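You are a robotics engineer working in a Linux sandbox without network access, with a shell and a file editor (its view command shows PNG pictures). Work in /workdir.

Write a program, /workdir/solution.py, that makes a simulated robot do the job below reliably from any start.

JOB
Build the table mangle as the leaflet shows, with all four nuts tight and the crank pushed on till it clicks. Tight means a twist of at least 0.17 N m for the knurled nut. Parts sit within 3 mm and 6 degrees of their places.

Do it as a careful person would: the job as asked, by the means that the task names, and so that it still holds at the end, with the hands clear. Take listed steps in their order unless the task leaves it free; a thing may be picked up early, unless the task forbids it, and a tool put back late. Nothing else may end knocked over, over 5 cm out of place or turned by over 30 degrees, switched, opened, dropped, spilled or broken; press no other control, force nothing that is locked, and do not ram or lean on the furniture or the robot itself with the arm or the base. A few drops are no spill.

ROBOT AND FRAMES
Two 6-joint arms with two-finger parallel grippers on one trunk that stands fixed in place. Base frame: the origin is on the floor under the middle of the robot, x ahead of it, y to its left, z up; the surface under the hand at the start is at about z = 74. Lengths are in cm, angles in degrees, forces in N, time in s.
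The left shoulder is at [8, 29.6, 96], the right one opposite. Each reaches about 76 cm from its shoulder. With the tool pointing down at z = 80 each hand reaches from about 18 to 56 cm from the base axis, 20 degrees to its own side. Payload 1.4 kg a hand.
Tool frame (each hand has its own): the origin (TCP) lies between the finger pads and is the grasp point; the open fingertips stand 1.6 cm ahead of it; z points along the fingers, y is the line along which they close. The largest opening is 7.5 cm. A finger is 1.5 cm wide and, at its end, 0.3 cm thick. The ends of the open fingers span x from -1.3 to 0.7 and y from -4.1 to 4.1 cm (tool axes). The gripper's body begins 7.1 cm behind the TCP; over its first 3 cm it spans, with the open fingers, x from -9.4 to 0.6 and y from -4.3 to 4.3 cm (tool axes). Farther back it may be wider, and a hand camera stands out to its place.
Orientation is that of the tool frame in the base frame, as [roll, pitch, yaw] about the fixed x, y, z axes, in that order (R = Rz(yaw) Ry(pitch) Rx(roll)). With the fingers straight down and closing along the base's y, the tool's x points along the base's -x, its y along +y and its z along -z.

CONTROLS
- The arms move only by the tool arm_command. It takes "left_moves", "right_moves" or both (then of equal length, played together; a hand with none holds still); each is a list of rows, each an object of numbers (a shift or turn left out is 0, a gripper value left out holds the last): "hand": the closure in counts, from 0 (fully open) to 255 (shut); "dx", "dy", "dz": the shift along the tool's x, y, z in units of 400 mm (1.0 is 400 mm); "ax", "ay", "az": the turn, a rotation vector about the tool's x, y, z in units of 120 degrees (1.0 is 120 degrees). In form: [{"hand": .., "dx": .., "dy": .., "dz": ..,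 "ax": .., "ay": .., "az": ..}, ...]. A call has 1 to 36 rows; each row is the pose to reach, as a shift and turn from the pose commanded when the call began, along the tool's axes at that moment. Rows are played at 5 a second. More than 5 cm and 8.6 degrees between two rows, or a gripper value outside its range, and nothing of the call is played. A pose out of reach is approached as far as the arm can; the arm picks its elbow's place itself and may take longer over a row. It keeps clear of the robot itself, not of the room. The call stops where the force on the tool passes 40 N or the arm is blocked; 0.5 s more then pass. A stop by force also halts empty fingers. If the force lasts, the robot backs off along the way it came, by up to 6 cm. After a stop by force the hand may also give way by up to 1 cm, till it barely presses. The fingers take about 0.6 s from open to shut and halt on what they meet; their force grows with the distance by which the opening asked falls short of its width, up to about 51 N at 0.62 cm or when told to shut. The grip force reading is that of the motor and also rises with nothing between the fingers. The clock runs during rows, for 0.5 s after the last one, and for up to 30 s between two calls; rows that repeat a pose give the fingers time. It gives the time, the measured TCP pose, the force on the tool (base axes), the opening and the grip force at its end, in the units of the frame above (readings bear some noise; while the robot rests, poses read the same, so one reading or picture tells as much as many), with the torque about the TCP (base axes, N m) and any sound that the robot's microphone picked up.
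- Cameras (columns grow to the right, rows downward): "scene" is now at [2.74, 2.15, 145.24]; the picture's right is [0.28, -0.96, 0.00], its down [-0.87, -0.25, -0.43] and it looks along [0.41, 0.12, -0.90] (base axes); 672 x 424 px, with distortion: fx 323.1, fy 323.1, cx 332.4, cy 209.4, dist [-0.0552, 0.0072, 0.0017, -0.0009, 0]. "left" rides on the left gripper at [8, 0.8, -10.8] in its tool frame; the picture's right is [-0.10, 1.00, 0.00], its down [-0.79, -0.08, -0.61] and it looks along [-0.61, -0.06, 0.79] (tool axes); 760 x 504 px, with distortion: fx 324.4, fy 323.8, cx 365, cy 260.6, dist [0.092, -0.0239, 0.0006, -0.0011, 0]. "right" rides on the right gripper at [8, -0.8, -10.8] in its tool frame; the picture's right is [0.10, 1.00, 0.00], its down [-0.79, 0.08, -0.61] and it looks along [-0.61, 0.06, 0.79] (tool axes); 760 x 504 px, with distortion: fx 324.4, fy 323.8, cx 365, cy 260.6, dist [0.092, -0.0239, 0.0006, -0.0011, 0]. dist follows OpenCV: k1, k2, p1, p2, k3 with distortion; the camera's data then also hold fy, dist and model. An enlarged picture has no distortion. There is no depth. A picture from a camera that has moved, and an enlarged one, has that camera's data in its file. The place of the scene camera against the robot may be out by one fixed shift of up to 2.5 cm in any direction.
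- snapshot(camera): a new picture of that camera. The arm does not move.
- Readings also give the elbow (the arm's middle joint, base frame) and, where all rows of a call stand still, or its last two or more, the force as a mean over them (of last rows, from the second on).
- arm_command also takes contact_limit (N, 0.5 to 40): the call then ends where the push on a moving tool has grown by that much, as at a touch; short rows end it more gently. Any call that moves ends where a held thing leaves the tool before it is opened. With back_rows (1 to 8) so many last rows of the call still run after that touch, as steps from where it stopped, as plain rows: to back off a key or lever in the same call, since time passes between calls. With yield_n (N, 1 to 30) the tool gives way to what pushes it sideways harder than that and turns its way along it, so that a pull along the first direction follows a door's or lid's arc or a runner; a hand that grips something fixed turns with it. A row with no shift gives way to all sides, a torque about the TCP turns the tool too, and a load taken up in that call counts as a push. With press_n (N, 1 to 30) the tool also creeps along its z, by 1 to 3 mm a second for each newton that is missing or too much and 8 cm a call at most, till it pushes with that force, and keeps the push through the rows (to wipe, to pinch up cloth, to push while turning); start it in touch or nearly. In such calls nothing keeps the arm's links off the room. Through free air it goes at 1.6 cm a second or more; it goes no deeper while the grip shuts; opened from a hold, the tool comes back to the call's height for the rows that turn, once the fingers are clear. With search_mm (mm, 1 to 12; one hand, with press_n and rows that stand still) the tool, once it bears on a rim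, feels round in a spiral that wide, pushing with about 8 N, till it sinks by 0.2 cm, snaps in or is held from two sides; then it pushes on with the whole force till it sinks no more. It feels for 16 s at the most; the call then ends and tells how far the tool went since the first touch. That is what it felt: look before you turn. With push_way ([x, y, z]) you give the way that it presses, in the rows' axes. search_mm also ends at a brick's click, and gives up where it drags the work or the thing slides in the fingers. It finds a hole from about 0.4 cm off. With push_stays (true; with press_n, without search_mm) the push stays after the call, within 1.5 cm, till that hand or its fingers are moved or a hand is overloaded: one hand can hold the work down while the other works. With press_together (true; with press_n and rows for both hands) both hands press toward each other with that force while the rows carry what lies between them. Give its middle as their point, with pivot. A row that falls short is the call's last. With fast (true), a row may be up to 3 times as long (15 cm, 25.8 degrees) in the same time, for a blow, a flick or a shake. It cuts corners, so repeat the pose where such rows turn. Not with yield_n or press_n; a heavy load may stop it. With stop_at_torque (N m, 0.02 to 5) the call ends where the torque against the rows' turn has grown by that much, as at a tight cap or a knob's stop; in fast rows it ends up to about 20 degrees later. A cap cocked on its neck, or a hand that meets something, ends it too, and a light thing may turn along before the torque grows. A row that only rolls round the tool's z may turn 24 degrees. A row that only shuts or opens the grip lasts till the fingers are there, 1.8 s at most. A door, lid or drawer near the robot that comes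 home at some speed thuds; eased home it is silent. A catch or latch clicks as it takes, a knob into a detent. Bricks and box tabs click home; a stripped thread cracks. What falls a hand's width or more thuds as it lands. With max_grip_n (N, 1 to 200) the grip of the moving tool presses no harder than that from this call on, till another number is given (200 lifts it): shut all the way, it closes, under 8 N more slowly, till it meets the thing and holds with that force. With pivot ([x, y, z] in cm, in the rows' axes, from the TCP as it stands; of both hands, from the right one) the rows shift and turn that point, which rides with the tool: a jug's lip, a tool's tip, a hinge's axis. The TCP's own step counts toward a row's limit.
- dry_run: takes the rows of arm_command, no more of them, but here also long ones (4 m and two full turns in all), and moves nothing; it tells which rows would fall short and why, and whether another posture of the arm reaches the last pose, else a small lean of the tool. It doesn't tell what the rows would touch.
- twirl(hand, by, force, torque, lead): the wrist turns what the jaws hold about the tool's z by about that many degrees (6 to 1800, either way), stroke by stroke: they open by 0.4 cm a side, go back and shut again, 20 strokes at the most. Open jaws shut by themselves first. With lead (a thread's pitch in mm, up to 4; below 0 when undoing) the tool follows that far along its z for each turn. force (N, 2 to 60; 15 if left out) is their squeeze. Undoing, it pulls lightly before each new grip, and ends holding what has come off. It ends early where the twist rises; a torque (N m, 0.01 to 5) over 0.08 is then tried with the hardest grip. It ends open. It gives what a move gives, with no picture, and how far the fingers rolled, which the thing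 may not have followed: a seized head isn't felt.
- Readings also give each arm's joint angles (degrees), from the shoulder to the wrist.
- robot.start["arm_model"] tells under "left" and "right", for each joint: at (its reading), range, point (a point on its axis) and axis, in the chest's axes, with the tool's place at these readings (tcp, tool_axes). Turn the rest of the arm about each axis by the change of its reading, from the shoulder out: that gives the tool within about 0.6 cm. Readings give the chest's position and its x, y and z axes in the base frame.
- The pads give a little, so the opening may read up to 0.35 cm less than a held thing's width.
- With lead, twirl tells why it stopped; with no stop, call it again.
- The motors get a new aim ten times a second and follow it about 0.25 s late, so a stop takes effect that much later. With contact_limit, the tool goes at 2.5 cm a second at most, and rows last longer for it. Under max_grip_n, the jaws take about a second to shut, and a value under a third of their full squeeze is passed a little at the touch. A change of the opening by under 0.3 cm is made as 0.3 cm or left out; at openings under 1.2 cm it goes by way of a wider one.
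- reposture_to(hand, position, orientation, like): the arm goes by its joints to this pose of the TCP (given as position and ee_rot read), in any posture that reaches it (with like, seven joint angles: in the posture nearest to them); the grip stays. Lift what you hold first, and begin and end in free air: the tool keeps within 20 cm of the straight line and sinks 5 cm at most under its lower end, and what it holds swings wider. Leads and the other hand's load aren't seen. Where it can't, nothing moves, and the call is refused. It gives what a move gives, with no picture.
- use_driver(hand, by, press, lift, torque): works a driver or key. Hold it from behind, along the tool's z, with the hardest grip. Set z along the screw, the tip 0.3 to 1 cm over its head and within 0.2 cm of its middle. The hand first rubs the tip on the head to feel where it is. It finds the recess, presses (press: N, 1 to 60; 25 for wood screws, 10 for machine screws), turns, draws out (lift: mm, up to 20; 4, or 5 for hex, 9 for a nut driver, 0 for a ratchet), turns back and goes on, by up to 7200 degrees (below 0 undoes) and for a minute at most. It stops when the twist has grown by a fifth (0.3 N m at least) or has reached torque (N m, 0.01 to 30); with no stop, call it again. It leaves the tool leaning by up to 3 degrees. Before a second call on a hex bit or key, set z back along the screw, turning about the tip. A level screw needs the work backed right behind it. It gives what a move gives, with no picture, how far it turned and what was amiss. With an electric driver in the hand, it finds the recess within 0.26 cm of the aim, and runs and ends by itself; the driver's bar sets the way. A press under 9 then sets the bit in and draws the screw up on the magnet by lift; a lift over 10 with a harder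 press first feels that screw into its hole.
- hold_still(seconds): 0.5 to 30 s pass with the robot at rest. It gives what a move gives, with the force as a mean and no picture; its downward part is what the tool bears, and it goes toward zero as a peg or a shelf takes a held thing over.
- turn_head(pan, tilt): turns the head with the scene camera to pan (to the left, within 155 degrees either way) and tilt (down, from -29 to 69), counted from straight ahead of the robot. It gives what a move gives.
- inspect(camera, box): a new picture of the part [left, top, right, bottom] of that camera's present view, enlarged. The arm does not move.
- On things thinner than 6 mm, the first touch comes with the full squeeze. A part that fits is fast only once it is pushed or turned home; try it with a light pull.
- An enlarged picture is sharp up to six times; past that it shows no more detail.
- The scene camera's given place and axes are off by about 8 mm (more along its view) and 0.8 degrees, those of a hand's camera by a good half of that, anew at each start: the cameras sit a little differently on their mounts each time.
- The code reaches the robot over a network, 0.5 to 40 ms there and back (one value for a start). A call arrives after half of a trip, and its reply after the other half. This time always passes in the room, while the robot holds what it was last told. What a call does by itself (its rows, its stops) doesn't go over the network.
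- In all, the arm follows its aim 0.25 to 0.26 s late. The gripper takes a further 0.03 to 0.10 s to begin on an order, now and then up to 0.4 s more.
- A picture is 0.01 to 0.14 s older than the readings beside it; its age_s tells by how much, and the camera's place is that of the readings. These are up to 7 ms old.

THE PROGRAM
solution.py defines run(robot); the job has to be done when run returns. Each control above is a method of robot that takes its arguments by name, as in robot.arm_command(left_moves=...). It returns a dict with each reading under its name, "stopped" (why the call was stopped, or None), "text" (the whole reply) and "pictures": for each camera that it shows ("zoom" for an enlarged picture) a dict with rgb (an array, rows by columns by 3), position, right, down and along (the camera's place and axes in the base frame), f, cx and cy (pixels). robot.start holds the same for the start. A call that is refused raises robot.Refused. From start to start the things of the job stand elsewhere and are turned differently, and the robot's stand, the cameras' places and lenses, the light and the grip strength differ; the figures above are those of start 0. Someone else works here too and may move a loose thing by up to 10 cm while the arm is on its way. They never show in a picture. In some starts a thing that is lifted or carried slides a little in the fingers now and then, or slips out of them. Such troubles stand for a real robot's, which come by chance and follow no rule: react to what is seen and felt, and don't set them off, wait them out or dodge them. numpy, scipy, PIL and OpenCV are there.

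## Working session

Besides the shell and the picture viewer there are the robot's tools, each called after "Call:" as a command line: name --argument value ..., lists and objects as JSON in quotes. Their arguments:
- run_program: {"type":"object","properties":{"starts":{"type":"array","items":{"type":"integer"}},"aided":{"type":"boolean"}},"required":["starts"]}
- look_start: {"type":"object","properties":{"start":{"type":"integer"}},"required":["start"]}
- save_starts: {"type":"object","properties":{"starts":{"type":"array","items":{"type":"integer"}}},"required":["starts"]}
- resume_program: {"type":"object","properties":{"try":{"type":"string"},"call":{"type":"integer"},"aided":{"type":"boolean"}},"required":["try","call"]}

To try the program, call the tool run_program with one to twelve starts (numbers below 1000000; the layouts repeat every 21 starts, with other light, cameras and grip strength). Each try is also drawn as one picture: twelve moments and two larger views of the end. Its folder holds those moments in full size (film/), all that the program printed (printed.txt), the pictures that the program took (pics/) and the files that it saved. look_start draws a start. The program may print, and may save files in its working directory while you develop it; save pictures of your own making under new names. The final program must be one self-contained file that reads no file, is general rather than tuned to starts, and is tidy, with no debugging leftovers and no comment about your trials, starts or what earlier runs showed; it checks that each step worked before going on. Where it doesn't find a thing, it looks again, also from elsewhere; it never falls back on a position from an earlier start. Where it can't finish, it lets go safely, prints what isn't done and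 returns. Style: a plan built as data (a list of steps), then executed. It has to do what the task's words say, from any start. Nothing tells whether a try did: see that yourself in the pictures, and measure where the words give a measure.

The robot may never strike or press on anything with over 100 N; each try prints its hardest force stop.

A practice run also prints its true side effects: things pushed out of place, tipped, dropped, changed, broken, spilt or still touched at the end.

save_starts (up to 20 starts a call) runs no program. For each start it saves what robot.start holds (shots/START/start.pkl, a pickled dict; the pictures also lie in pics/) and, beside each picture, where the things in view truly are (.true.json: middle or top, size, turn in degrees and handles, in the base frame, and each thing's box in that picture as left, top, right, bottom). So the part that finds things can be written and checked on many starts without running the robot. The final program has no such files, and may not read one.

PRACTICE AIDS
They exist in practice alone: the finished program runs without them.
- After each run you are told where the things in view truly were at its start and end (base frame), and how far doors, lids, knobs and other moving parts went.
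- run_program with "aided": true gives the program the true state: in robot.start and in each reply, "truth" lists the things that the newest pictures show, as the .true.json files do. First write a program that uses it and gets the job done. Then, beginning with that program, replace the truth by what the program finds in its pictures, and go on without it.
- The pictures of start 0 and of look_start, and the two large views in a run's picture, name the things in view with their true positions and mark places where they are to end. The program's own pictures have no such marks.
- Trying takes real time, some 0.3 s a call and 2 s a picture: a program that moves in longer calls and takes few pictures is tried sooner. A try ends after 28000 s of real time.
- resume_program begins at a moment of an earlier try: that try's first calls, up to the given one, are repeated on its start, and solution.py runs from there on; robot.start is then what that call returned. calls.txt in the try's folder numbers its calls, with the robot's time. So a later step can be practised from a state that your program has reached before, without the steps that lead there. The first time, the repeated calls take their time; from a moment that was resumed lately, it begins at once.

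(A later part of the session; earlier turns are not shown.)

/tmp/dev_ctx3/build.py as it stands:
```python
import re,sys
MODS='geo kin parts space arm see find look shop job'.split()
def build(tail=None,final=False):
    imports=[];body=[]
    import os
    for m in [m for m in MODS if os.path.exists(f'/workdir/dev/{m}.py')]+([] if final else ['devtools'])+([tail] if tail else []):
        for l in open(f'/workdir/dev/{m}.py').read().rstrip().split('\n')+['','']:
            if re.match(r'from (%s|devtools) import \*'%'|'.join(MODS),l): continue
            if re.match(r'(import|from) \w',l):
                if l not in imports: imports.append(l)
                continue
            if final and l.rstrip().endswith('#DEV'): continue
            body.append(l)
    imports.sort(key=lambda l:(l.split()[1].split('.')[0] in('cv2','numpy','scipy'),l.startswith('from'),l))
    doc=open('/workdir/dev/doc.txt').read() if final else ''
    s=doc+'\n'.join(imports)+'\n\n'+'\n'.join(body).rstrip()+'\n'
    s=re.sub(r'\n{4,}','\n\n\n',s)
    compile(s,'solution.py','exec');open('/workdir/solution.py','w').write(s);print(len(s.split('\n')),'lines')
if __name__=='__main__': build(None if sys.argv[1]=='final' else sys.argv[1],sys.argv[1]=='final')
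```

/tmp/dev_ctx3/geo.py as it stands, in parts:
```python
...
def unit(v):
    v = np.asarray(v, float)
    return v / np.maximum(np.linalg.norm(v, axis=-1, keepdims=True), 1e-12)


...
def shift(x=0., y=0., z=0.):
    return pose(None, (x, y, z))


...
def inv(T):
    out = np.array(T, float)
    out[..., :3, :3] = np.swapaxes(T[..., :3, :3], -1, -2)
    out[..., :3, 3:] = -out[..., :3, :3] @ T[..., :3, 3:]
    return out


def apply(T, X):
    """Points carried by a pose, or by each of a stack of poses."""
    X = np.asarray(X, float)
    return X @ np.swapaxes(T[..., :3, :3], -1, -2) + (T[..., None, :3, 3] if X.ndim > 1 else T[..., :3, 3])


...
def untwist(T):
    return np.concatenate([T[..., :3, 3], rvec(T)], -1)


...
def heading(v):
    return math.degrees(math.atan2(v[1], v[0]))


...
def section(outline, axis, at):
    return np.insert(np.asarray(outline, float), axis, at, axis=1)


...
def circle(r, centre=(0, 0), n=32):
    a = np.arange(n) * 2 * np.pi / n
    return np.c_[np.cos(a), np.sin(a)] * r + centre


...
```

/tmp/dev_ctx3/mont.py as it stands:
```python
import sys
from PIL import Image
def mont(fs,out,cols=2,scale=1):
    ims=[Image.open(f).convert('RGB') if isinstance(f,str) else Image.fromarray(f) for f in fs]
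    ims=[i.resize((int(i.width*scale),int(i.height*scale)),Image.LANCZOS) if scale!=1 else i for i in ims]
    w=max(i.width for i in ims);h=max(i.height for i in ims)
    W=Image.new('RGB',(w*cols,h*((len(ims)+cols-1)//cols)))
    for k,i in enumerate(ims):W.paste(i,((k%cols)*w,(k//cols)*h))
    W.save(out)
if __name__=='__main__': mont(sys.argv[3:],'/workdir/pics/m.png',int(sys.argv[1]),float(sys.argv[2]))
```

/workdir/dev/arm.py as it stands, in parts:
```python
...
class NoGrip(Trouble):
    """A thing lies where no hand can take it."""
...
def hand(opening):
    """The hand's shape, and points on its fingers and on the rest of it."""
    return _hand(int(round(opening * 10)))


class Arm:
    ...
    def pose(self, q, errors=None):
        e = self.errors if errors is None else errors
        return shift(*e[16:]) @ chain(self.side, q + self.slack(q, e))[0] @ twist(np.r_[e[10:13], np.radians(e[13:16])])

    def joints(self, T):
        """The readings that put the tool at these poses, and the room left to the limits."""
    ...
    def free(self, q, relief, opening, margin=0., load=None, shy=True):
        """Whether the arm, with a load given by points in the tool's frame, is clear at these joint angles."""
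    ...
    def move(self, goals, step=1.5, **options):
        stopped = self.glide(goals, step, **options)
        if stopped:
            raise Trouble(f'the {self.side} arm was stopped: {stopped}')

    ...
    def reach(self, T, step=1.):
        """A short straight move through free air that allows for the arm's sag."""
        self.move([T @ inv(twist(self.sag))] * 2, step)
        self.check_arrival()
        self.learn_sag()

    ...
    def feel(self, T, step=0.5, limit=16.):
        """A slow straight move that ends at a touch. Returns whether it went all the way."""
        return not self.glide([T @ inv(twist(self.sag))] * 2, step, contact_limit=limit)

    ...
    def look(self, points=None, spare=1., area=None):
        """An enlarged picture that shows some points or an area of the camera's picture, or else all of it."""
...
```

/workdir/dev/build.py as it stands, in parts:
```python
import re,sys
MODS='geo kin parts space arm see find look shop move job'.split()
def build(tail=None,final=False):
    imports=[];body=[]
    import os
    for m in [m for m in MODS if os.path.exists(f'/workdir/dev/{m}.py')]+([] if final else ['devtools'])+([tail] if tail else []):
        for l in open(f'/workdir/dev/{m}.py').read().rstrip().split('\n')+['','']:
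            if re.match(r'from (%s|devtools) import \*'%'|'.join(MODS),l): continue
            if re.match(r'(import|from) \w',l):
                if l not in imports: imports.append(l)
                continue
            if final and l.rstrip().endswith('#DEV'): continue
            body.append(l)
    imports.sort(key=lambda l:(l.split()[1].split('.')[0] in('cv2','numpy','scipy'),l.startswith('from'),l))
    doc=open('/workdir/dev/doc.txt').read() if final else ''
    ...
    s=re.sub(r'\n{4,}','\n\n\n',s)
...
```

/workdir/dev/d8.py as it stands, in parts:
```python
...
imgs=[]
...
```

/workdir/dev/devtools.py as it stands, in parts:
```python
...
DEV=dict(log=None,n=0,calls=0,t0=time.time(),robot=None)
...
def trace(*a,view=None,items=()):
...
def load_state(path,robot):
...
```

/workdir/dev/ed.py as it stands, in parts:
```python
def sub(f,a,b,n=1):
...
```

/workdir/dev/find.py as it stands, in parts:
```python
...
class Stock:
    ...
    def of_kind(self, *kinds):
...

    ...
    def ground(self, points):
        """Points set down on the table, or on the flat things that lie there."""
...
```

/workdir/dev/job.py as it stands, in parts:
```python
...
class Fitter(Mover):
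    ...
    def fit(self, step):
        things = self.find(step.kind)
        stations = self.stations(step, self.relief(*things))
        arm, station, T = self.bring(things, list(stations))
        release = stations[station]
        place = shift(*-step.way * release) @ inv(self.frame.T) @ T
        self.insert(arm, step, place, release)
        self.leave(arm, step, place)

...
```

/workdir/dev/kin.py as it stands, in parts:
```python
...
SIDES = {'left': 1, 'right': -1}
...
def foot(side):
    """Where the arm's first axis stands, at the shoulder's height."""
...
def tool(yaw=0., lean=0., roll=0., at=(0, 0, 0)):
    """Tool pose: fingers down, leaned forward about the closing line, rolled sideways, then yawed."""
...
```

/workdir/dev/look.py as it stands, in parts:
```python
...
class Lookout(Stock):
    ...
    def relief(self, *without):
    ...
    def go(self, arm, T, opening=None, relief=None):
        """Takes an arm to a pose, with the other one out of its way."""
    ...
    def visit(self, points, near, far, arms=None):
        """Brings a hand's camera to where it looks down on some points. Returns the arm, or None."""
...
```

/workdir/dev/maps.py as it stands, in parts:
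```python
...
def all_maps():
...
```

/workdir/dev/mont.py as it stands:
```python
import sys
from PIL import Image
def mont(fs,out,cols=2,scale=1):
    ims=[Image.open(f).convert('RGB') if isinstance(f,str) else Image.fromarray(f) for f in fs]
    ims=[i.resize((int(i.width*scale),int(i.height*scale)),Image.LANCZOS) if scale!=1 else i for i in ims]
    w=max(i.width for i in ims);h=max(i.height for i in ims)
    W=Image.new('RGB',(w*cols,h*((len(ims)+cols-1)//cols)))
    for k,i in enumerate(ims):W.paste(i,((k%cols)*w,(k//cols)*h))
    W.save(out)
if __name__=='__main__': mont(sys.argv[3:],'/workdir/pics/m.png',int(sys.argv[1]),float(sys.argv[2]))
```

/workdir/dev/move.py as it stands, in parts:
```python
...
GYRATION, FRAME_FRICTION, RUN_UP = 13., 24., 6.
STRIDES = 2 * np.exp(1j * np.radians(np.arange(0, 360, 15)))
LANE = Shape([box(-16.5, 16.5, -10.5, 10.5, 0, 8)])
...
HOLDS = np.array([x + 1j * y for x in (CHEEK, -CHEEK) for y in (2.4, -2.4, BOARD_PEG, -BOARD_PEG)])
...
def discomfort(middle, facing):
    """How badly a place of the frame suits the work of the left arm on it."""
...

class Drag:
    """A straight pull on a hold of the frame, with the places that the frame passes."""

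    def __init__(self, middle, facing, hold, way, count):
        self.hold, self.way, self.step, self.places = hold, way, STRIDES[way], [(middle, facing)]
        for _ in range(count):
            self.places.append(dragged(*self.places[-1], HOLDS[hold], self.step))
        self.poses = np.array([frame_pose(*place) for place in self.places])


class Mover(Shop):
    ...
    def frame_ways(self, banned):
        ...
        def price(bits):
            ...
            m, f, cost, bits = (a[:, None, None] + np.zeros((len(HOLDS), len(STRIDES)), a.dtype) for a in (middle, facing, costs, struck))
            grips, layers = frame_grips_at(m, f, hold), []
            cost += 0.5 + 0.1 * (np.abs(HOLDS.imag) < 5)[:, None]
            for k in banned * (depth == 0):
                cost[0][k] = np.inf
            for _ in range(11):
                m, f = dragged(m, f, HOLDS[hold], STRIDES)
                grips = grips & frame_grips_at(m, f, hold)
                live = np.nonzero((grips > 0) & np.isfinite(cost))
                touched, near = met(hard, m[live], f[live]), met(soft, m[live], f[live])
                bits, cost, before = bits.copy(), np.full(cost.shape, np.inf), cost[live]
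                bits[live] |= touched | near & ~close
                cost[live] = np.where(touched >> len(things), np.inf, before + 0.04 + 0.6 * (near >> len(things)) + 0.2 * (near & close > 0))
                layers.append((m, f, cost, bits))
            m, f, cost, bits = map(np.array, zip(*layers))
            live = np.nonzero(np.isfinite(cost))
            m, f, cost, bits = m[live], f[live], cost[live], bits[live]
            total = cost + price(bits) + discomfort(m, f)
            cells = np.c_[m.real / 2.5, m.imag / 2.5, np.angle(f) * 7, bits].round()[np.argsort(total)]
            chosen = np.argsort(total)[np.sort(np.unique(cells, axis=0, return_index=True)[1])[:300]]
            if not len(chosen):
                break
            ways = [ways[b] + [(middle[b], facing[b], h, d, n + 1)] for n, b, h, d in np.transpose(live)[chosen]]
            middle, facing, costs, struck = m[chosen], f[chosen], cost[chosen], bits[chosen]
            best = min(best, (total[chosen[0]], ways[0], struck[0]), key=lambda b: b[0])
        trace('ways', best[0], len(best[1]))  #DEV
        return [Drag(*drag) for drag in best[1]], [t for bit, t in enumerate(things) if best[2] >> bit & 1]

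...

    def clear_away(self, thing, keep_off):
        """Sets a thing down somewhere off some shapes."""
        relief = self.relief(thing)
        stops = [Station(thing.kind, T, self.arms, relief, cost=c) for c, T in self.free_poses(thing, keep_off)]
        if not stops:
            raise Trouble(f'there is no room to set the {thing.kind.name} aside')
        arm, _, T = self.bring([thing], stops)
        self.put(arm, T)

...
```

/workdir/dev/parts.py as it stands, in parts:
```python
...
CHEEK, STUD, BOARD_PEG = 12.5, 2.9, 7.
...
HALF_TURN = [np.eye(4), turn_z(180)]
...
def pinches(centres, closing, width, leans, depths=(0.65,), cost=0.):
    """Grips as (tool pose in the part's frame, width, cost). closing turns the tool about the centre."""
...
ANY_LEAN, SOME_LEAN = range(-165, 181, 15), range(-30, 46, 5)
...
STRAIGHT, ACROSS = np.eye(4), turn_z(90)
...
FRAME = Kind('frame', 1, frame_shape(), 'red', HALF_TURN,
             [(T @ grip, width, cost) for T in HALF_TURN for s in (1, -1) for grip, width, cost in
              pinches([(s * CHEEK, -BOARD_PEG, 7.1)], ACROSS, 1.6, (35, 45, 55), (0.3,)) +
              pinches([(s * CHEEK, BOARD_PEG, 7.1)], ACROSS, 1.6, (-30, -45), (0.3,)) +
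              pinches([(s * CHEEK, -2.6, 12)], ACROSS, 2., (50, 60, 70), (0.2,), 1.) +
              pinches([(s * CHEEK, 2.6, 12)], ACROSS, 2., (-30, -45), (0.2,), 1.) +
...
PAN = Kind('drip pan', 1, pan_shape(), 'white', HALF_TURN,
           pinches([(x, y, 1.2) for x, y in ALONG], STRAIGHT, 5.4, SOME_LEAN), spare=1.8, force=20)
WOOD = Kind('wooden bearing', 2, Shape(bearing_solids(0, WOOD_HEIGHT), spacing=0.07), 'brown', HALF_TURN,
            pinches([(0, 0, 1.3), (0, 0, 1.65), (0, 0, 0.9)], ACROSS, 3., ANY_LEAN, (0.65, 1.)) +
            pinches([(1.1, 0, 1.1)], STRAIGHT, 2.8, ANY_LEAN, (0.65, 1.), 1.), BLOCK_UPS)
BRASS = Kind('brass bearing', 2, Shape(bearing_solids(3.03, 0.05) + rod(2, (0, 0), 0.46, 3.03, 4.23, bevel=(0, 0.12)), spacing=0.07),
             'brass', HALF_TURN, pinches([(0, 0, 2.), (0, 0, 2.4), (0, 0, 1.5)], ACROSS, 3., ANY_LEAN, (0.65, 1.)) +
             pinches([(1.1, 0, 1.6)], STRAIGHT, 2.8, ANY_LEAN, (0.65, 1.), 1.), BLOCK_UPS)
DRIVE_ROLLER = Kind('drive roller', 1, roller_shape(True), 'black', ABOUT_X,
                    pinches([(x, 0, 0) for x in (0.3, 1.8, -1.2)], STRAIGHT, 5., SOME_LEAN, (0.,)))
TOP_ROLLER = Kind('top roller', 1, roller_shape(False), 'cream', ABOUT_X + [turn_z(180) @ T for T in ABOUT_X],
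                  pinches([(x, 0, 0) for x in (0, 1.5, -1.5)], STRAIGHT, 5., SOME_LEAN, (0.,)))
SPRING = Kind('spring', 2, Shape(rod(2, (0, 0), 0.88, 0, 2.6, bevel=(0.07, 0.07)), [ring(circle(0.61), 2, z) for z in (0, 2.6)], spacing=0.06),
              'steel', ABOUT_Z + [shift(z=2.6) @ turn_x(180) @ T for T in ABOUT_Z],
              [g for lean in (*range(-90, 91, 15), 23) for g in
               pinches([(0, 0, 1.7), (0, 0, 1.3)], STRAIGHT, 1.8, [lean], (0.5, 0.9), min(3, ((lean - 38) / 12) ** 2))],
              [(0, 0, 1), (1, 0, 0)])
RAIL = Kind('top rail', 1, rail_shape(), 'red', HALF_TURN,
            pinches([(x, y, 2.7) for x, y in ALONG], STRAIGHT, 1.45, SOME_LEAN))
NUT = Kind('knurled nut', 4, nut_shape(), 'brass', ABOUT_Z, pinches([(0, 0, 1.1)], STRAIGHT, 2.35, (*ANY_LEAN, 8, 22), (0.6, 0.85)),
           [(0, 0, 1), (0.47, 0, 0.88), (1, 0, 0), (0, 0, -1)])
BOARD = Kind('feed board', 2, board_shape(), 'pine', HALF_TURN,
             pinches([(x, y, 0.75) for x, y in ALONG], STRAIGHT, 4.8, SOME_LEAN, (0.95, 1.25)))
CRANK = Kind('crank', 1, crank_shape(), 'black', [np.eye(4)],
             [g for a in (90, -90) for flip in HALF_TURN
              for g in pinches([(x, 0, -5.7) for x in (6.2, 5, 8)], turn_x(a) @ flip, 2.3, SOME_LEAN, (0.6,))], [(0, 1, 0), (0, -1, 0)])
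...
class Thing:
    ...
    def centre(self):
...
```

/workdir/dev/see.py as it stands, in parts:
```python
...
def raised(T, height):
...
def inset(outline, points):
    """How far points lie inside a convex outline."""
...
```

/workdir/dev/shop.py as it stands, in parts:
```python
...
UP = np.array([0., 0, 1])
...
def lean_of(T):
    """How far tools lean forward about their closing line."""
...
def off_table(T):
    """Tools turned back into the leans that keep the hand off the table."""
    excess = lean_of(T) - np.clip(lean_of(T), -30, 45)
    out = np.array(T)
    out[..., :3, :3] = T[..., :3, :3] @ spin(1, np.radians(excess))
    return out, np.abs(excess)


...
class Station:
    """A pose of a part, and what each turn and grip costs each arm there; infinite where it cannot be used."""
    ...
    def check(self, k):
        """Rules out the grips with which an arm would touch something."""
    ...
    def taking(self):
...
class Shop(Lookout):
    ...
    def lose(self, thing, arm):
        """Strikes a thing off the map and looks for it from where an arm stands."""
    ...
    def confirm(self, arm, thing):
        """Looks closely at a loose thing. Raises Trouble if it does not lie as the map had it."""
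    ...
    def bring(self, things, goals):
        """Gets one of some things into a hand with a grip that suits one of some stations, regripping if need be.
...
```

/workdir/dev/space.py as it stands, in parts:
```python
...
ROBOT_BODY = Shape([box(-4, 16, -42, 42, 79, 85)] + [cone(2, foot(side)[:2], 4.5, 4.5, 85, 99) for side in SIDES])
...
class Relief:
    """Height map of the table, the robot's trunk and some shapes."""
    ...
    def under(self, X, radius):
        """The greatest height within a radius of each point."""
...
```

```bash
cd /workdir/dev; W=230 ../L ' (side|seat) '
```

```text
c121 ways 3.29 2
c121 way [(3, -135, 20), (7, 165, 14)] ['top rail']
c121 legs top rail 1 1.05 left leans .18 0 [28.29 19.18 75.88] [23.00 68.00 74.00]
c123 refine top rail .73 [-.08 .49 .09] 1.94 #1
c123 confirm top rail .49
c125 refine top rail .69 [.06 .04 .01] .81 #2
c127 gripped top rail 1.57 58.10 [-.04 -.04 -.10 .12 .11 .38]
c132 held top rail .79 [.05 .05 -.42 .36 1.67 .12] #3
c135 ways 1.79 2
c135 way [(3, -135, 20), (7, 165, 14)] []
c135 ways 1.93 2
c135 way [(1, -135, 14), (7, 165, 20)] []
c138 frame .59 [.31 .11 .06 .09 -.03 .09] #4
c140 frame .59 [.04 .06 .08 .07 -.01 -.01] #5
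c142 frame grip left 42 3.14 [.05 -.04 0 -.05 .26 .20] [-2.50 .70 .40]
c144 drag -18.22 -9.01 [15.50 4.00 1.60] [.37 .26 .04] 3.14 [-.50 -.32 -.26] [-.72 .87 -.40] TRUE [2.44 -.11 .06] -.39 tilt 0
c146 drag -18.69 -9.16 [17.30 10.70 .40] [-.46 -.03 -.33] 3.14 [-.07 -.12 -.18] [-.67 .13 -.57] TRUE [2.98 .19 .05] -1.15 tilt 0
c148 drag -19.07 -9.39 [20.40 10.20 -.80] [-.52 -.03 -.13] 3.14 [.06 -.13 -.14] [-.75 .13 .20] TRUE [3.19 .41 .05] .25 tilt 0
c150 drag -19.35 -9.68 [23.30 11.10 .60] [-.49 .23 .03] 3.14 [.07 -.10 -.10] [-.75 -.35 .89] TRUE [3.34 .77 .04] .82 tilt 0
c152 drag -19.55 -10.03 [22.70 12.20 -1.40] [-.48 -.07 .07] 3.14 [.18 .04 -.04] [-.79 -.66 1.42] TRUE [3.44 1.16 .03] 1.56 tilt 0
c154 drag -19.69 -10.40 [20.60 12.00 -.20] [-.51 -.15 .33] 3.14 [.23 .04 -.03] [-.75 -.84 2.16] TRUE [3.48 1.49 .03] 2.47 tilt 0
c156 drag -19.77 -10.78 [22.80 14.10 .40] [-.61 .02 .40] 3.14 [.40 .19 .05] [-.79 -1.15 2.44] TRUE [3.55 1.86 .02] 2.55 tilt 0
c158 drag -19.80 -11.17 [21.30 16.60 -6.10] [-.80 -.12 .38] 3.14 [.42 .26 .07] [-.49 -1.83 3.04] TRUE [3.54 2.07 .01] 3.81 tilt 0
c163 frame .59 [-.09 .07 -.23 .23 -.16 -.13] #6
c164 dragged [1.07 2.00 4.64] TRUE [2.19 -.11 -.20] -.76 tilt 0
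c164 ways 1.42 2
c164 way [(7, 165, 4), (7, 180, 16)] []
c167 frame .57 [.14 -.02 -.47 -.21 -.09 -.44] #7
c169 frame .61 [.19 .06 -.02 .21 -.23 .16] #8
c171 frame grip left 15 1.60 [.13 -.06 -.20 .34 -.24 -.22] [-5.60 .80 2.40]
c173 drag -18.33 -1.40 [14.40 .30 2.30] [.39 -.37 .30] 1.60 [-.59 .09 -.17] [-.17 1.39 .08] TRUE [2.42 .04 .29] -.48 tilt 0
c175 drag -17.70 -.63 [18.90 2.60 .90] [-.23 .50 -.33] 1.62 [.20 .29 -.25] [.60 -.48 .09] TRUE [3.10 .49 .29] -1.58 tilt 0
c177 drag -17.09 .35 [17.40 7.70 -.10] [-1.09 .26 -.42] 1.65 [.18 .77 -.29] [1.30 -.61 .79] TRUE [3.22 1.08 .28] -1.78 tilt 0
c182 frame .58 [.45 -.34 -.35 -.40 .05 -2.18] #9
c183 dragged [.64 .93 -1.40] TRUE [2.35 .01 -.20] -.65 tilt 0
c183 ways 1.34 1
c183 way [(5, 180, 12)] []
c185 frame .62 [.06 -.08 -.34 -.29 -.21 .24] #10
c187 frame .72 [.13 .12 .04 -.06 -.06 -.22] #11
c189 frame grip left 20 1.99 [.05 -.01 -.06 .03 -.04 -.04] [-2.10 -.10 1.20]
c191 drag -21.15 -6.64 [9.30 3.10 .30] [.39 -1.03 .39] 1.99 [-.54 -.31 -.24] [-.56 1.60 -.08] TRUE [2.42 .17 .11] -.67 tilt 0
c193 drag -20.80 -6.78 [22.40 10.70 .10] [-.61 .61 -.33] 2.02 [0 .43 -.39] [.21 .81 1.48] TRUE [3.36 1.05 .10] .35 tilt 0
c195 drag -20.43 -6.85 [19.10 20.10 -.10] [-1.78 -.29 -.18] 2.04 [.40 1.10 -.35] [1.12 .58 2.58] TRUE [3.95 1.83 .09] 1.20 tilt 0
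c197 drag -20.03 -6.83 [18.80 22.90 -.10] [-1.98 -.33 -.13] 2.07 [.48 1.76 -.32] [1.97 .68 4.10] TRUE [4.18 2.40 .08] 1.90 tilt 0
c199 drag -19.62 -6.72 [14.40 29.00 2.10] [-2.54 -.26 -.58] 2.07 [.20 1.98 -.28] [2.45 1.23 5.47] TRUE [4.16 2.65 .07] 3.43 tilt 0
c201 drag -19.20 -6.48 [11.20 30.70 5.00] [-2.46 -.15 -.61] 2.10 [.22 2.15 -.27] [2.73 1.57 5.96] TRUE [4.38 2.79 .06] 3.80 tilt 0
c203 drag -18.79 -6.10 [15.10 30.90 10.20] [-2.25 1.86 -1.10] 2.10 [.22 2.25 -.28] [2.79 1.74 6.52] TRUE [4.45 2.80 .05] 4.02 tilt 0
c208 frame .62 [.38 -.29 -.20 -.36 -.01 -2.61] #12
c209 dragged [1.91 2.68 4.93] TRUE [2.47 -.05 -.20] -.88 tilt 0
c209 ways .54 0
c209 way [] []
c210 STATE frame t=477 real=499
c210 END real=499
```

```bash
cd /workdir/dev; cat > /tmp/e.py <<'E'
from ed import *
sub('move.py',"before + 0.04 + 0.6 *","before + 0.04 + 0.15 * pushing[live] + 0.6 *")
sub('move.py',"                live = np.nonzero((grips > 0)","                pushing = np.maximum(0, -(STRIDES / (f * HOLDS[hold].real)).real * CHEEK / 2)\n                live = np.nonzero((grips > 0)")
sub('move.py',"total = cost + price(bits) + discomfort(m, f)\n            cells = np.c_[m.real / 2.5, m.imag / 2.5, np.angle(f) * 7, bits].round()[np.argsort(total)]\n            chosen = np.argsort(total)[np.sort(np.unique(cells, axis=0, return_index=True)[1])[:300]]",
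"total = cost + price(bits) + discomfort(m, f)\n            cells = np.c_[m.real / 3, m.imag / 3, np.angle(f) * 6].round()[np.argsort(total)]\n            chosen = np.argsort(total)[np.sort(np.unique(cells, axis=0, return_index=True)[1])[:300]]")
sub('move.py',"class Drag:",'''def fingertip_poses(points, directions, rng):
    """Tool poses with the shut fingertips at some points and along some directions, rolled at random."""
    z = unit(directions)
    x = unit(np.cross(z, rng.normal(size=z.shape)))
    T = np.tile(np.eye(4), (len(z), 1, 1))
    T[:, :3, :3] = np.stack([x, np.cross(z, x), z], -1)
    T[:, :3, 3] = points - T[:, :3, :3] @ FINGERTIP
    return T


class Drag:''')
sub('move.py',"STRIDES = 2 *","FINGERTIP = np.array([0.25, 0, 1.47])\nSTRIDES = 2 *")
sub('move.py',"    def clear_away(self",'''    def nudge_ways(self, thing):
        """Free straight slides of a thing, those first after which it is best to be gripped."""
        around, points, ways = self.relief(thing), apply(thing.T, thing.kind.skin), []
        for direction in section(circle(1, n=18), 2, 0):
            for length in range(1, 15):
                moved = points + length * direction
                if (around.under(moved, min(1.2, 0.2 * length)) > moved[:, 2] + 0.3).any() or inset(self.outline, moved).min() < min(0, length - 6):
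                    break
                if length in (4, 8, 14):
                    station = Station(thing.kind, shift(*length * direction) @ thing.T, self.arms, around)
                    for k in range(len(self.arms)):
                        station.check(k)
                    distance = min(np.linalg.norm((moved.mean(0) - foot(side))[:2]) for side in SIDES)
                    ways.append((min(station.taking().min(), 9.) + abs(distance - 38) / 4, length * direction))
        return [way for _, way in sorted(ways, key=lambda w: w[0])]

    def hook_for(self, thing, slide, n=60000):
        """The cost, the arm and the tool's pose with which the shut fingertips best slide a thing some way."""
        u, options, direction = self.rng.uniform, [], unit(slide)
        alone, around, whole = Relief([(thing.shape, thing.T)]), self.relief(thing), self.relief()
        across, rim = np.cross(UP, direction), apply(thing.T, thing.kind.skin)
        tips = rim[self.rng.integers(len(rim), size=n)] - direction * u(0.5, 4.5, (n, 1))
        tips[:, 2] = around.under(tips, 0.6) + u(0.35, 1.4, n)
        tips = tips[tips[:, 2] > alone.under(tips, 0.4)]
        for arm in self.arms:
            n, outward = len(tips), np.radians(heading(thing.centre - foot(arm.side)))
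            lean = np.radians(u(0, 68, n))
            swing = outward + u(-1, 1, n) * np.interp(lean, (0.4, 0.9), (np.pi, 0.4))
            T = fingertip_poses(tips, np.c_[np.sin(lean) * np.cos(swing), np.sin(lean) * np.sin(swing), -np.cos(lean)], self.rng)
            T = T[arm.joints(T)[1] > 2][:2500]
            q, room = arm.joints(np.array([T, raised(T, 3), *(shift(*slide * share) @ T for share in (0.5, 1.2))]))
            ok = np.nonzero(room.min(0) > 1.8)[0]
            ok = ok[arm.free(q[0, ok], whole, 0, 0.15, shy=False)]
            ok = ok[arm.free(q[2:, ok], around, 0, 0.1, shy=False).all(0)]
            points = apply(shift(*2 * direction) @ T[ok], hand(0)[1])
            bite = (alone.under(points, 0.1) - points[..., 2]).clip(0) * (hand(0)[1][:, 2] > -2)
            offset = np.abs(((points - rim.mean(0)) @ across * bite).sum(1)) / (bite.sum(1) + 1e-9)
            cost = (5 * offset / thing.shape.radius + 0.5 / (bite.max(1, initial=0) + 1e-9) + 2 * (1 + T[ok, 2, 2]) +
                    0.1 * np.maximum(0, 10 - room[:, ok].min(0)))
            options += [(c, arm, U) for c, U in zip(cost, T[ok]) if c < 8]
        return min(options, key=lambda o: o[0], default=(np.inf, None, None))

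    def nudge(self, thing):
        """Slides a thing that cannot be gripped to a better place with the shut fingertips."""
        options = []
        for rank, slide in enumerate(self.nudge_ways(thing)):
            cost, arm, T = self.hook_for(thing, slide)
            options += [(cost + 0.2 * rank, arm, T, slide)] if arm else []
            if len(options) == 4:
                break
        if not options:
            raise NoGrip(f'the {thing.kind.name} is out of reach')
        cost, arm, T, slide = min(options, key=lambda o: o[0])
        trace('nudge', thing.kind.name, cost, arm.side, slide, T[:3, 3] - thing.centre, T[:3, 2])  #DEV
        hook = inv(thing.T) @ T
        self.go(arm, raised(T, 3), 0.)
        self.confirm(arm, thing)
        T = pose(T, apply(thing.T, hook[:3, 3]))
        T = next(U for U in (shift(*unit(slide) * k) @ T for k in np.arange(0, 3, 0.1)) if arm.joints(raised(U, 2))[1] > 1)
        arm.sag = np.zeros(6)
        arm.reach(raised(T, 1.5))
        if arm.feel(T):
            arm.feel(shift(*slide * 1.15) @ raised(T, 0.1 - min(0.7, apply(T, FINGERTIP)[2] - self.ground(T[:3, 3])[2] - 0.35)), limit=25.)
        trace('nudged', (arm.T - T)[:3, 3], np.array(arm['wrist_force']))  #DEV
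        thing.T = shift(*(arm.T - T)[:2, 3] * 0.85) @ thing.T
        arm.move(raised(arm.T, 5))
        self.lose(thing, arm)

    def fetch(self, things, goals):
        """Like bring, but a thing that no hand can take is nudged."""
        try:
            return self.bring(things, goals)
        except NoGrip:
            self.nudge(things[self.rng.integers(len(things))])
            raise

    def clear_away(self''')
sub('move.py',"self.bring([thing], stops)","self.fetch([thing], stops)")
sub('job.py',"self.bring(things, list(stations))","self.fetch(things, list(stations))")
sub('parts.py',"(*range(-90, 91, 15), 23)","(*range(-90, 91, 15), 23, 50)")
sub('parts.py',"(*ANY_LEAN, 8, 22)","(*ANY_LEAN, 8, 22, 48.5)")
sub('shop.py',"np.clip(lean_of(T), -30, 45)","np.clip(lean_of(T), -30, 50)")
sub('parts.py',"pinches([(x, 0, 0) for x in (0.3, 1.8, -1.2)], STRAIGHT, 5., SOME_LEAN, (0.,)))","[g for flip in HALF_TURN for g in pinches([(x, 0, 0) for x in (0.3, 1.8, -1.2)], flip, 5., SOME_LEAN, (0.,))])")
E
PYTHONPATH=. python3 /tmp/e.py; python3 d8.py 0 14 9 12
cat > d9.py <<'E'
from maps import *
import sys
order=[PAN,WOOD,DRIVE_ROLLER,TOP_ROLLER,BRASS,SPRING,RAIL,NUT,BOARD,CRANK]
for n,f in all_maps().items():
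    if str(n) not in sys.argv[1:]: continue
    shop=load_state(f,R);al=[t for t in shop.things if t.kind is not FRAME]
    for i,k in enumerate(order):
        shop.things=[t for t in al if t.kind not in order[:i]]
        for t in shop.of_kind(k):
            st=Station(k,t.T,shop.arms,shop.relief(t));st.check(0);st.check(1)
            if np.isfinite(st.taking().min()): continue
            t0=time.time();ways=shop.nudge_ways(t);t1=time.time();print(n,k.name,t.centre,len(ways),'ways %.0fs'%(t1-t0));m=0
            for r,w in enumerate(ways):
                c,arm,T=shop.hook_for(t,w)
                if arm: print('   ',r,w[:2],'%.1f'%c,arm.side,apply(T,FINGERTIP)-t.centre,'tilt %.0f'%np.degrees(np.arccos(-T[2,2])),arm.joints(T)[0].round(),'%.0fs'%(time.time()-t1));m+=1
                if m==2: break
E
python3 d9.py 1 2 3 5 6 7 8 10 17
```

```text
0 4.7s [(1, -149, 10), (7, 150, 12), (7, 180, 6)] ['p rail'] r=31 psi=-111 disc=0.6
9 5.1s [(4, 150, 22), (4, 180, 12), (6, -120, 10)] ['p rail', 'earing', 'ed nut', 'spring'] r=34 psi=71 disc=0.7
12 4.7s [(3, -135, 22), (5, 150, 8)] ['p rail'] r=30 psi=-107 disc=0.4
14 3.4s [(1, 180, 18), (3, -149, 8)] ['p rail', 'earing', 'earing'] r=33 psi=-139 disc=4.5
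1 feed board [ 63.38 -17.67  74.63] 43 ways 1s
    0 [ -7.   -12.12] 1.4 right [ 3.94  6.87 -0.14] tilt 39 [11. 75. 45. 22. 78. 55.] 0s
    1 [-7.52 -2.74] 1.5 right [ 4.43 -0.62  0.1 ] tilt 25 [  18.   74.   44.   37.   99. -101.] 1s
1 crank [73.81 54.49 75.31] 54 ways 0s
    3 [ -7.   -12.12] 5.4 left [-1.77  7.34 -0.79] tilt 53 [-28.  90.  27.  10.  96.  88.] 1s
    6 [-6.13 -5.14] 3.1 left [0.83 0.32 0.09] tilt 55 [-17.  91.  21.  14.  89. -67.] 1s
2 crank [66.77 66.87 75.31] 51 ways 0s
    0 [ -7.   -12.12] 3.3 left [1.84 0.68 0.06] tilt 52 [-34.  90.  24.  16.  94.  84.] 0s
    1 [ -2.43 -13.79] 2.1 left [0.25 1.42 0.02] tilt 51 [ -33.   82.   40.   10.   75. -104.] 1s
3 crank [62.63 73.42 75.3 ] 50 ways 0s
    0 [-14.   0.] 3.1 left [ 0.97  0.22 -0.1 ] tilt 50 [-40.  92.  19.  21.  91.  73.] 0s
    1 [ -2.43 -13.79] 2.2 left [-0.12  0.61  0.04] tilt 47 [-38.  87.  24.  24. 104.  80.] 0s
5 feed board [ 63.82 -16.51  74.55] 42 ways 1s
    0 [ -7.   -12.12] 1.6 right [4.09 5.24 0.02] tilt 42 [11. 71. 58. 11. 82. 70.] 0s
    1 [-7.52  2.74] 1.3 right [ 4.4  -2.97 -0.12] tilt 26 [ 6. 73. 45. 38. 92. 97.] 1s
5 crank [70.18 59.79 75.29] 48 ways 0s
    0 [-14.   0.] 2.6 left [0.83 0.33 0.09] tilt 53 [-22.  85.  28.  15. 111.  58.] 0s
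    1 [-13.16   4.79] 2.0 left [ 0.64 -0.25  0.09] tilt 52 [-24.  82.  35.  11. 101.  52.] 0s
6 top rail [19.95 24.3  75.9 ] 10 ways 1s
    1 [ 7.52 -2.74] 7.1 left [ 1.14 14.71 -1.34] tilt 6 [-36.  12. 152.  18.  96.  47.] 1s
    2 [8. 0.] 5.1 left [ -2.42 -10.34  -0.67] tilt 22 [ 47.  36. 120.  50.  92.  36.] 1s
7 knurled nut [16.54 -4.03 74.8 ] 0 ways 0s
8 crank [62.08 74.35 75.3 ] 53 ways 0s
    0 [-13.16  -4.79] 3.2 left [-0.06  1.39  0.08] tilt 56 [-39.  82.  39.   2. 105.  71.] 0s
    1 [ -7.   -12.12] 2.5 left [1.53 0.23 0.02] tilt 55 [-41.  89.  22.  11.  91.  56.] 0s
10 brass bearing [ 40.25 -29.41  75.47] 0 ways 0s
17 knurled nut [72.49 13.7  74.8 ] 39 ways 0s
    0 [-10.72  -9.  ] 1.3 left [ 2.71  1.57 -0.17] tilt 52 [ 15.  82.  37.   7.  88. -55.] 0s
    1 [-6.13  5.14] 1.5 left [ 2.58 -2.03  0.02] tilt 46 [  16.   83.   35.   15.   80. -100.] 1s
17 crank [23.52 72.77 75.28] 0 ways 0s
```

```bash
cd /workdir/dev; cat > e9.py <<'E'
from devtools import *
@guarded
def run(robot):
    shop=load_state('032_start28/state_map.pkl',robot);L,R=shop.arms
    nut=min(shop.of_kind(NUT),key=lambda t:t.centre[0])
    arm=shop.visit(nut.centre[None]+np.array([[0,0,0],[1,0,0],[0,1,0.]]),18,26,[R]);trace('visit',arm is not None)
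    v=R.look();trace('v',view=v,items=[(nut.shape,nut.T),(ROBOT_BODY,np.eye(4))])
    shop.go(R,tool(0,-25,0,(26,-4,88)),3.5)
    v=R.look();trace('v',view=v,items=[(nut.shape,nut.T),(ROBOT_BODY,np.eye(4))])
    def dry(Ts):
        st=untwist(inv(R.commanded)@np.array(Ts));st=np.c_[st[:,:3]/40,np.degrees(st[:,3:])/120]
        r=robot._r.dry_run(right_moves=[dict(zip(('dx','dy','dz','ax','ay','az'),map(float,s))) for s in st])
        return r['text']
    for yaw,lean,z in [(0,-30,75.6),(0,-15,75.6),(0,0,75.6),(90,0,75.6),(90,30,75.6),(0,-30,78),(0,-30,82),(0,-30,86),(0,-45,75.6)]:
        Ts=[tool(yaw,lean,0,(x,-4,z)) for x in np.arange(27,11,-.5)]
        trace(yaw,lean,z,dry(Ts)[:420].replace('\n',' | '))
E
python3 build.py e9
```

```text
2757 lines
```

Call:
resume_program --try "032_start28" --call 104

```text
start 28: the program ran to its end; ended at 227 s after 16 calls; force stops 0; side effects: none; picture: runs/035_start28/film.png
truly, at the start (base frame, cm): mangle frame middle [46.8, 14.6, 84.7], turned 167.0 degrees; drip pan middle [32.2, 58.0, 75.0], turned 18.0 degrees; drive roller middle [47.1, 35.9, 77.4], turned 92.0 degrees; top roller middle [45.4, 44.5, 77.4], turned -88.0 degrees; wooden bearing middle [54.7, -4.9, 75.1], turned -40.0 degrees; brass bearing middle [41.8, -10.3, 76.1], turned -25.0 degrees; coil spring middle [38.3, -29.6, 75.3], turned -132.0 degrees; feed board middle [34.5, -17.0, 74.6], turned -90.0 degrees; wooden bearing middle [43.0, -22.3, 75.1], turned -94.0 degrees; brass bearing middle [21.5, -23.9, 77.0], turned -59.0 degrees; coil spring middle [22.8, -36.1, 75.3], turned -87.0 degrees; feed board middle [48.5, -17.0, 74.6], turned -90.0 degrees; top rail middle [23.1, 26.4, 75.9], turned 87.0 degrees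; knurled nut middle [18.7, 2.3, 74.8], turned 40.0 degrees; knurled nut middle [34.7, -44.5, 74.8], turned -55.0 degrees; knurled nut middle [42.9, -31.6, 74.8], turned 108.0 degrees
truly, at the end (base frame, cm): mangle frame middle [46.8, 14.6, 84.7], turned 167.0 degrees; drip pan middle [32.2, 58.0, 75.0], turned 18.0 degrees; drive roller middle [47.1, 35.9, 77.4], turned 92.0 degrees; top roller middle [45.4, 44.5, 77.4], turned -88.0 degrees; brass bearing middle [41.8, -10.3, 76.1], turned -25.0 degrees; coil spring middle [38.3, -29.6, 75.3], turned -132.0 degrees; feed board middle [34.5, -17.0, 74.6], turned -90.0 degrees; wooden bearing middle [43.0, -22.3, 75.1], turned -94.0 degrees; brass bearing middle [21.5, -23.9, 77.0], turned -59.0 degrees; feed board middle [48.5, -17.0, 74.6], turned -90.0 degrees; top rail middle [23.1, 26.4, 75.9], turned 87.0 degrees; knurled nut middle [18.7, 2.3, 74.8], turned 40.0 degrees; knurled nut middle [16.9, -3.2, 74.8], turned -108.0 degrees; knurled nut middle [42.9, -31.6, 74.8], turned 108.0 degrees; crank middle [51.8, 56.1, 75.3], turned -76.0 degrees; wide peg board middle [23.5, -17.0, 74.9], turned -90.0 degrees
```

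```bash
cd /workdir/dev; W=500 ../L; rm -f ../pics/m.png; python3 mont.py 2 1 ../runs/035*/dbg/00[12].jpg
```

```text
c108 visit True
c109 v #1
c111 v #2
c111 0 -30 75.60 right hand would fall short: row 26, 27, 28, 29, 30, 31, 32 (row 26: the arm would meet the robot's body; short by .5 cm and .0 degrees; no clear posture reaches the last pose from here; it does with the tool turned by [.0, 30.0, .0] degrees about the base axes)
c111 0 -15 75.60 right hand would fall short: row 24, 25, 26, 27, 28, 29, 30, 31, 32 (row 24: the arm would meet the robot's body; short by .6 cm and .0 degrees; no clear posture reaches the last pose from here)
c111 0 0 75.60 right hand would fall short: row 22, 23, 24, 25, 26, 27, 28, 29, 30, 31, 32 (row 22: the arm would meet the robot's body; short by .6 cm and .0 degrees; no clear posture reaches the last pose from here)
c111 90 0 75.60 right hand would fall short: row 15, 16, 17, 18, 19, 20, 21, 22, 23, 24, 25, 26, 27, 28, 29, 30, 31, 32 (row 15: the arm would meet the robot's body; short by .7 cm and .0 degrees; no clear posture reaches the last pose from here)
c111 90 30 75.60 right hand would fall short: row 15, 16, 17, 18, 19, 20, 21, 22, 23, 24, 25, 26, 27, 28, 29, 30, 31, 32 (row 15: the arm would meet the robot's body; short by .7 cm and .0 degrees; no clear posture reaches the last pose from here)
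c111 0 -30 78 right hand would fall short: row 23, 24, 25, 26, 27, 28, 29, 30, 31, 32 (row 23: the arm would meet the robot's body; short by .4 cm and .0 degrees; no clear posture reaches the last pose from here)
c111 0 -30 82 right hand would fall short: row 20, 21, 22, 23, 24, 25, 26, 27, 28, 29, 30, 31, 32 (row 20: the arm would meet the robot's body; short by .3 cm and .0 degrees; no clear posture reaches the last pose from here)
c111 0 -30 86 right hand would fall short: row 20, 21, 22, 23, 24, 25, 26, 27, 28, 29, 30, 31, 32 (row 20: the arm would meet the robot's body; short by .3 cm and .0 degrees; no clear posture reaches the last pose from here)
c111 0 -45 75.60 right hand would fall short: row 29, 30, 31, 32 (row 29: the arm would meet the robot's body; short by .6 cm and .0 degrees; no clear posture reaches the last pose from here; it does with the tool turned by [.0, 15.0, .0] degrees about the base axes)
c111 END real=177
```

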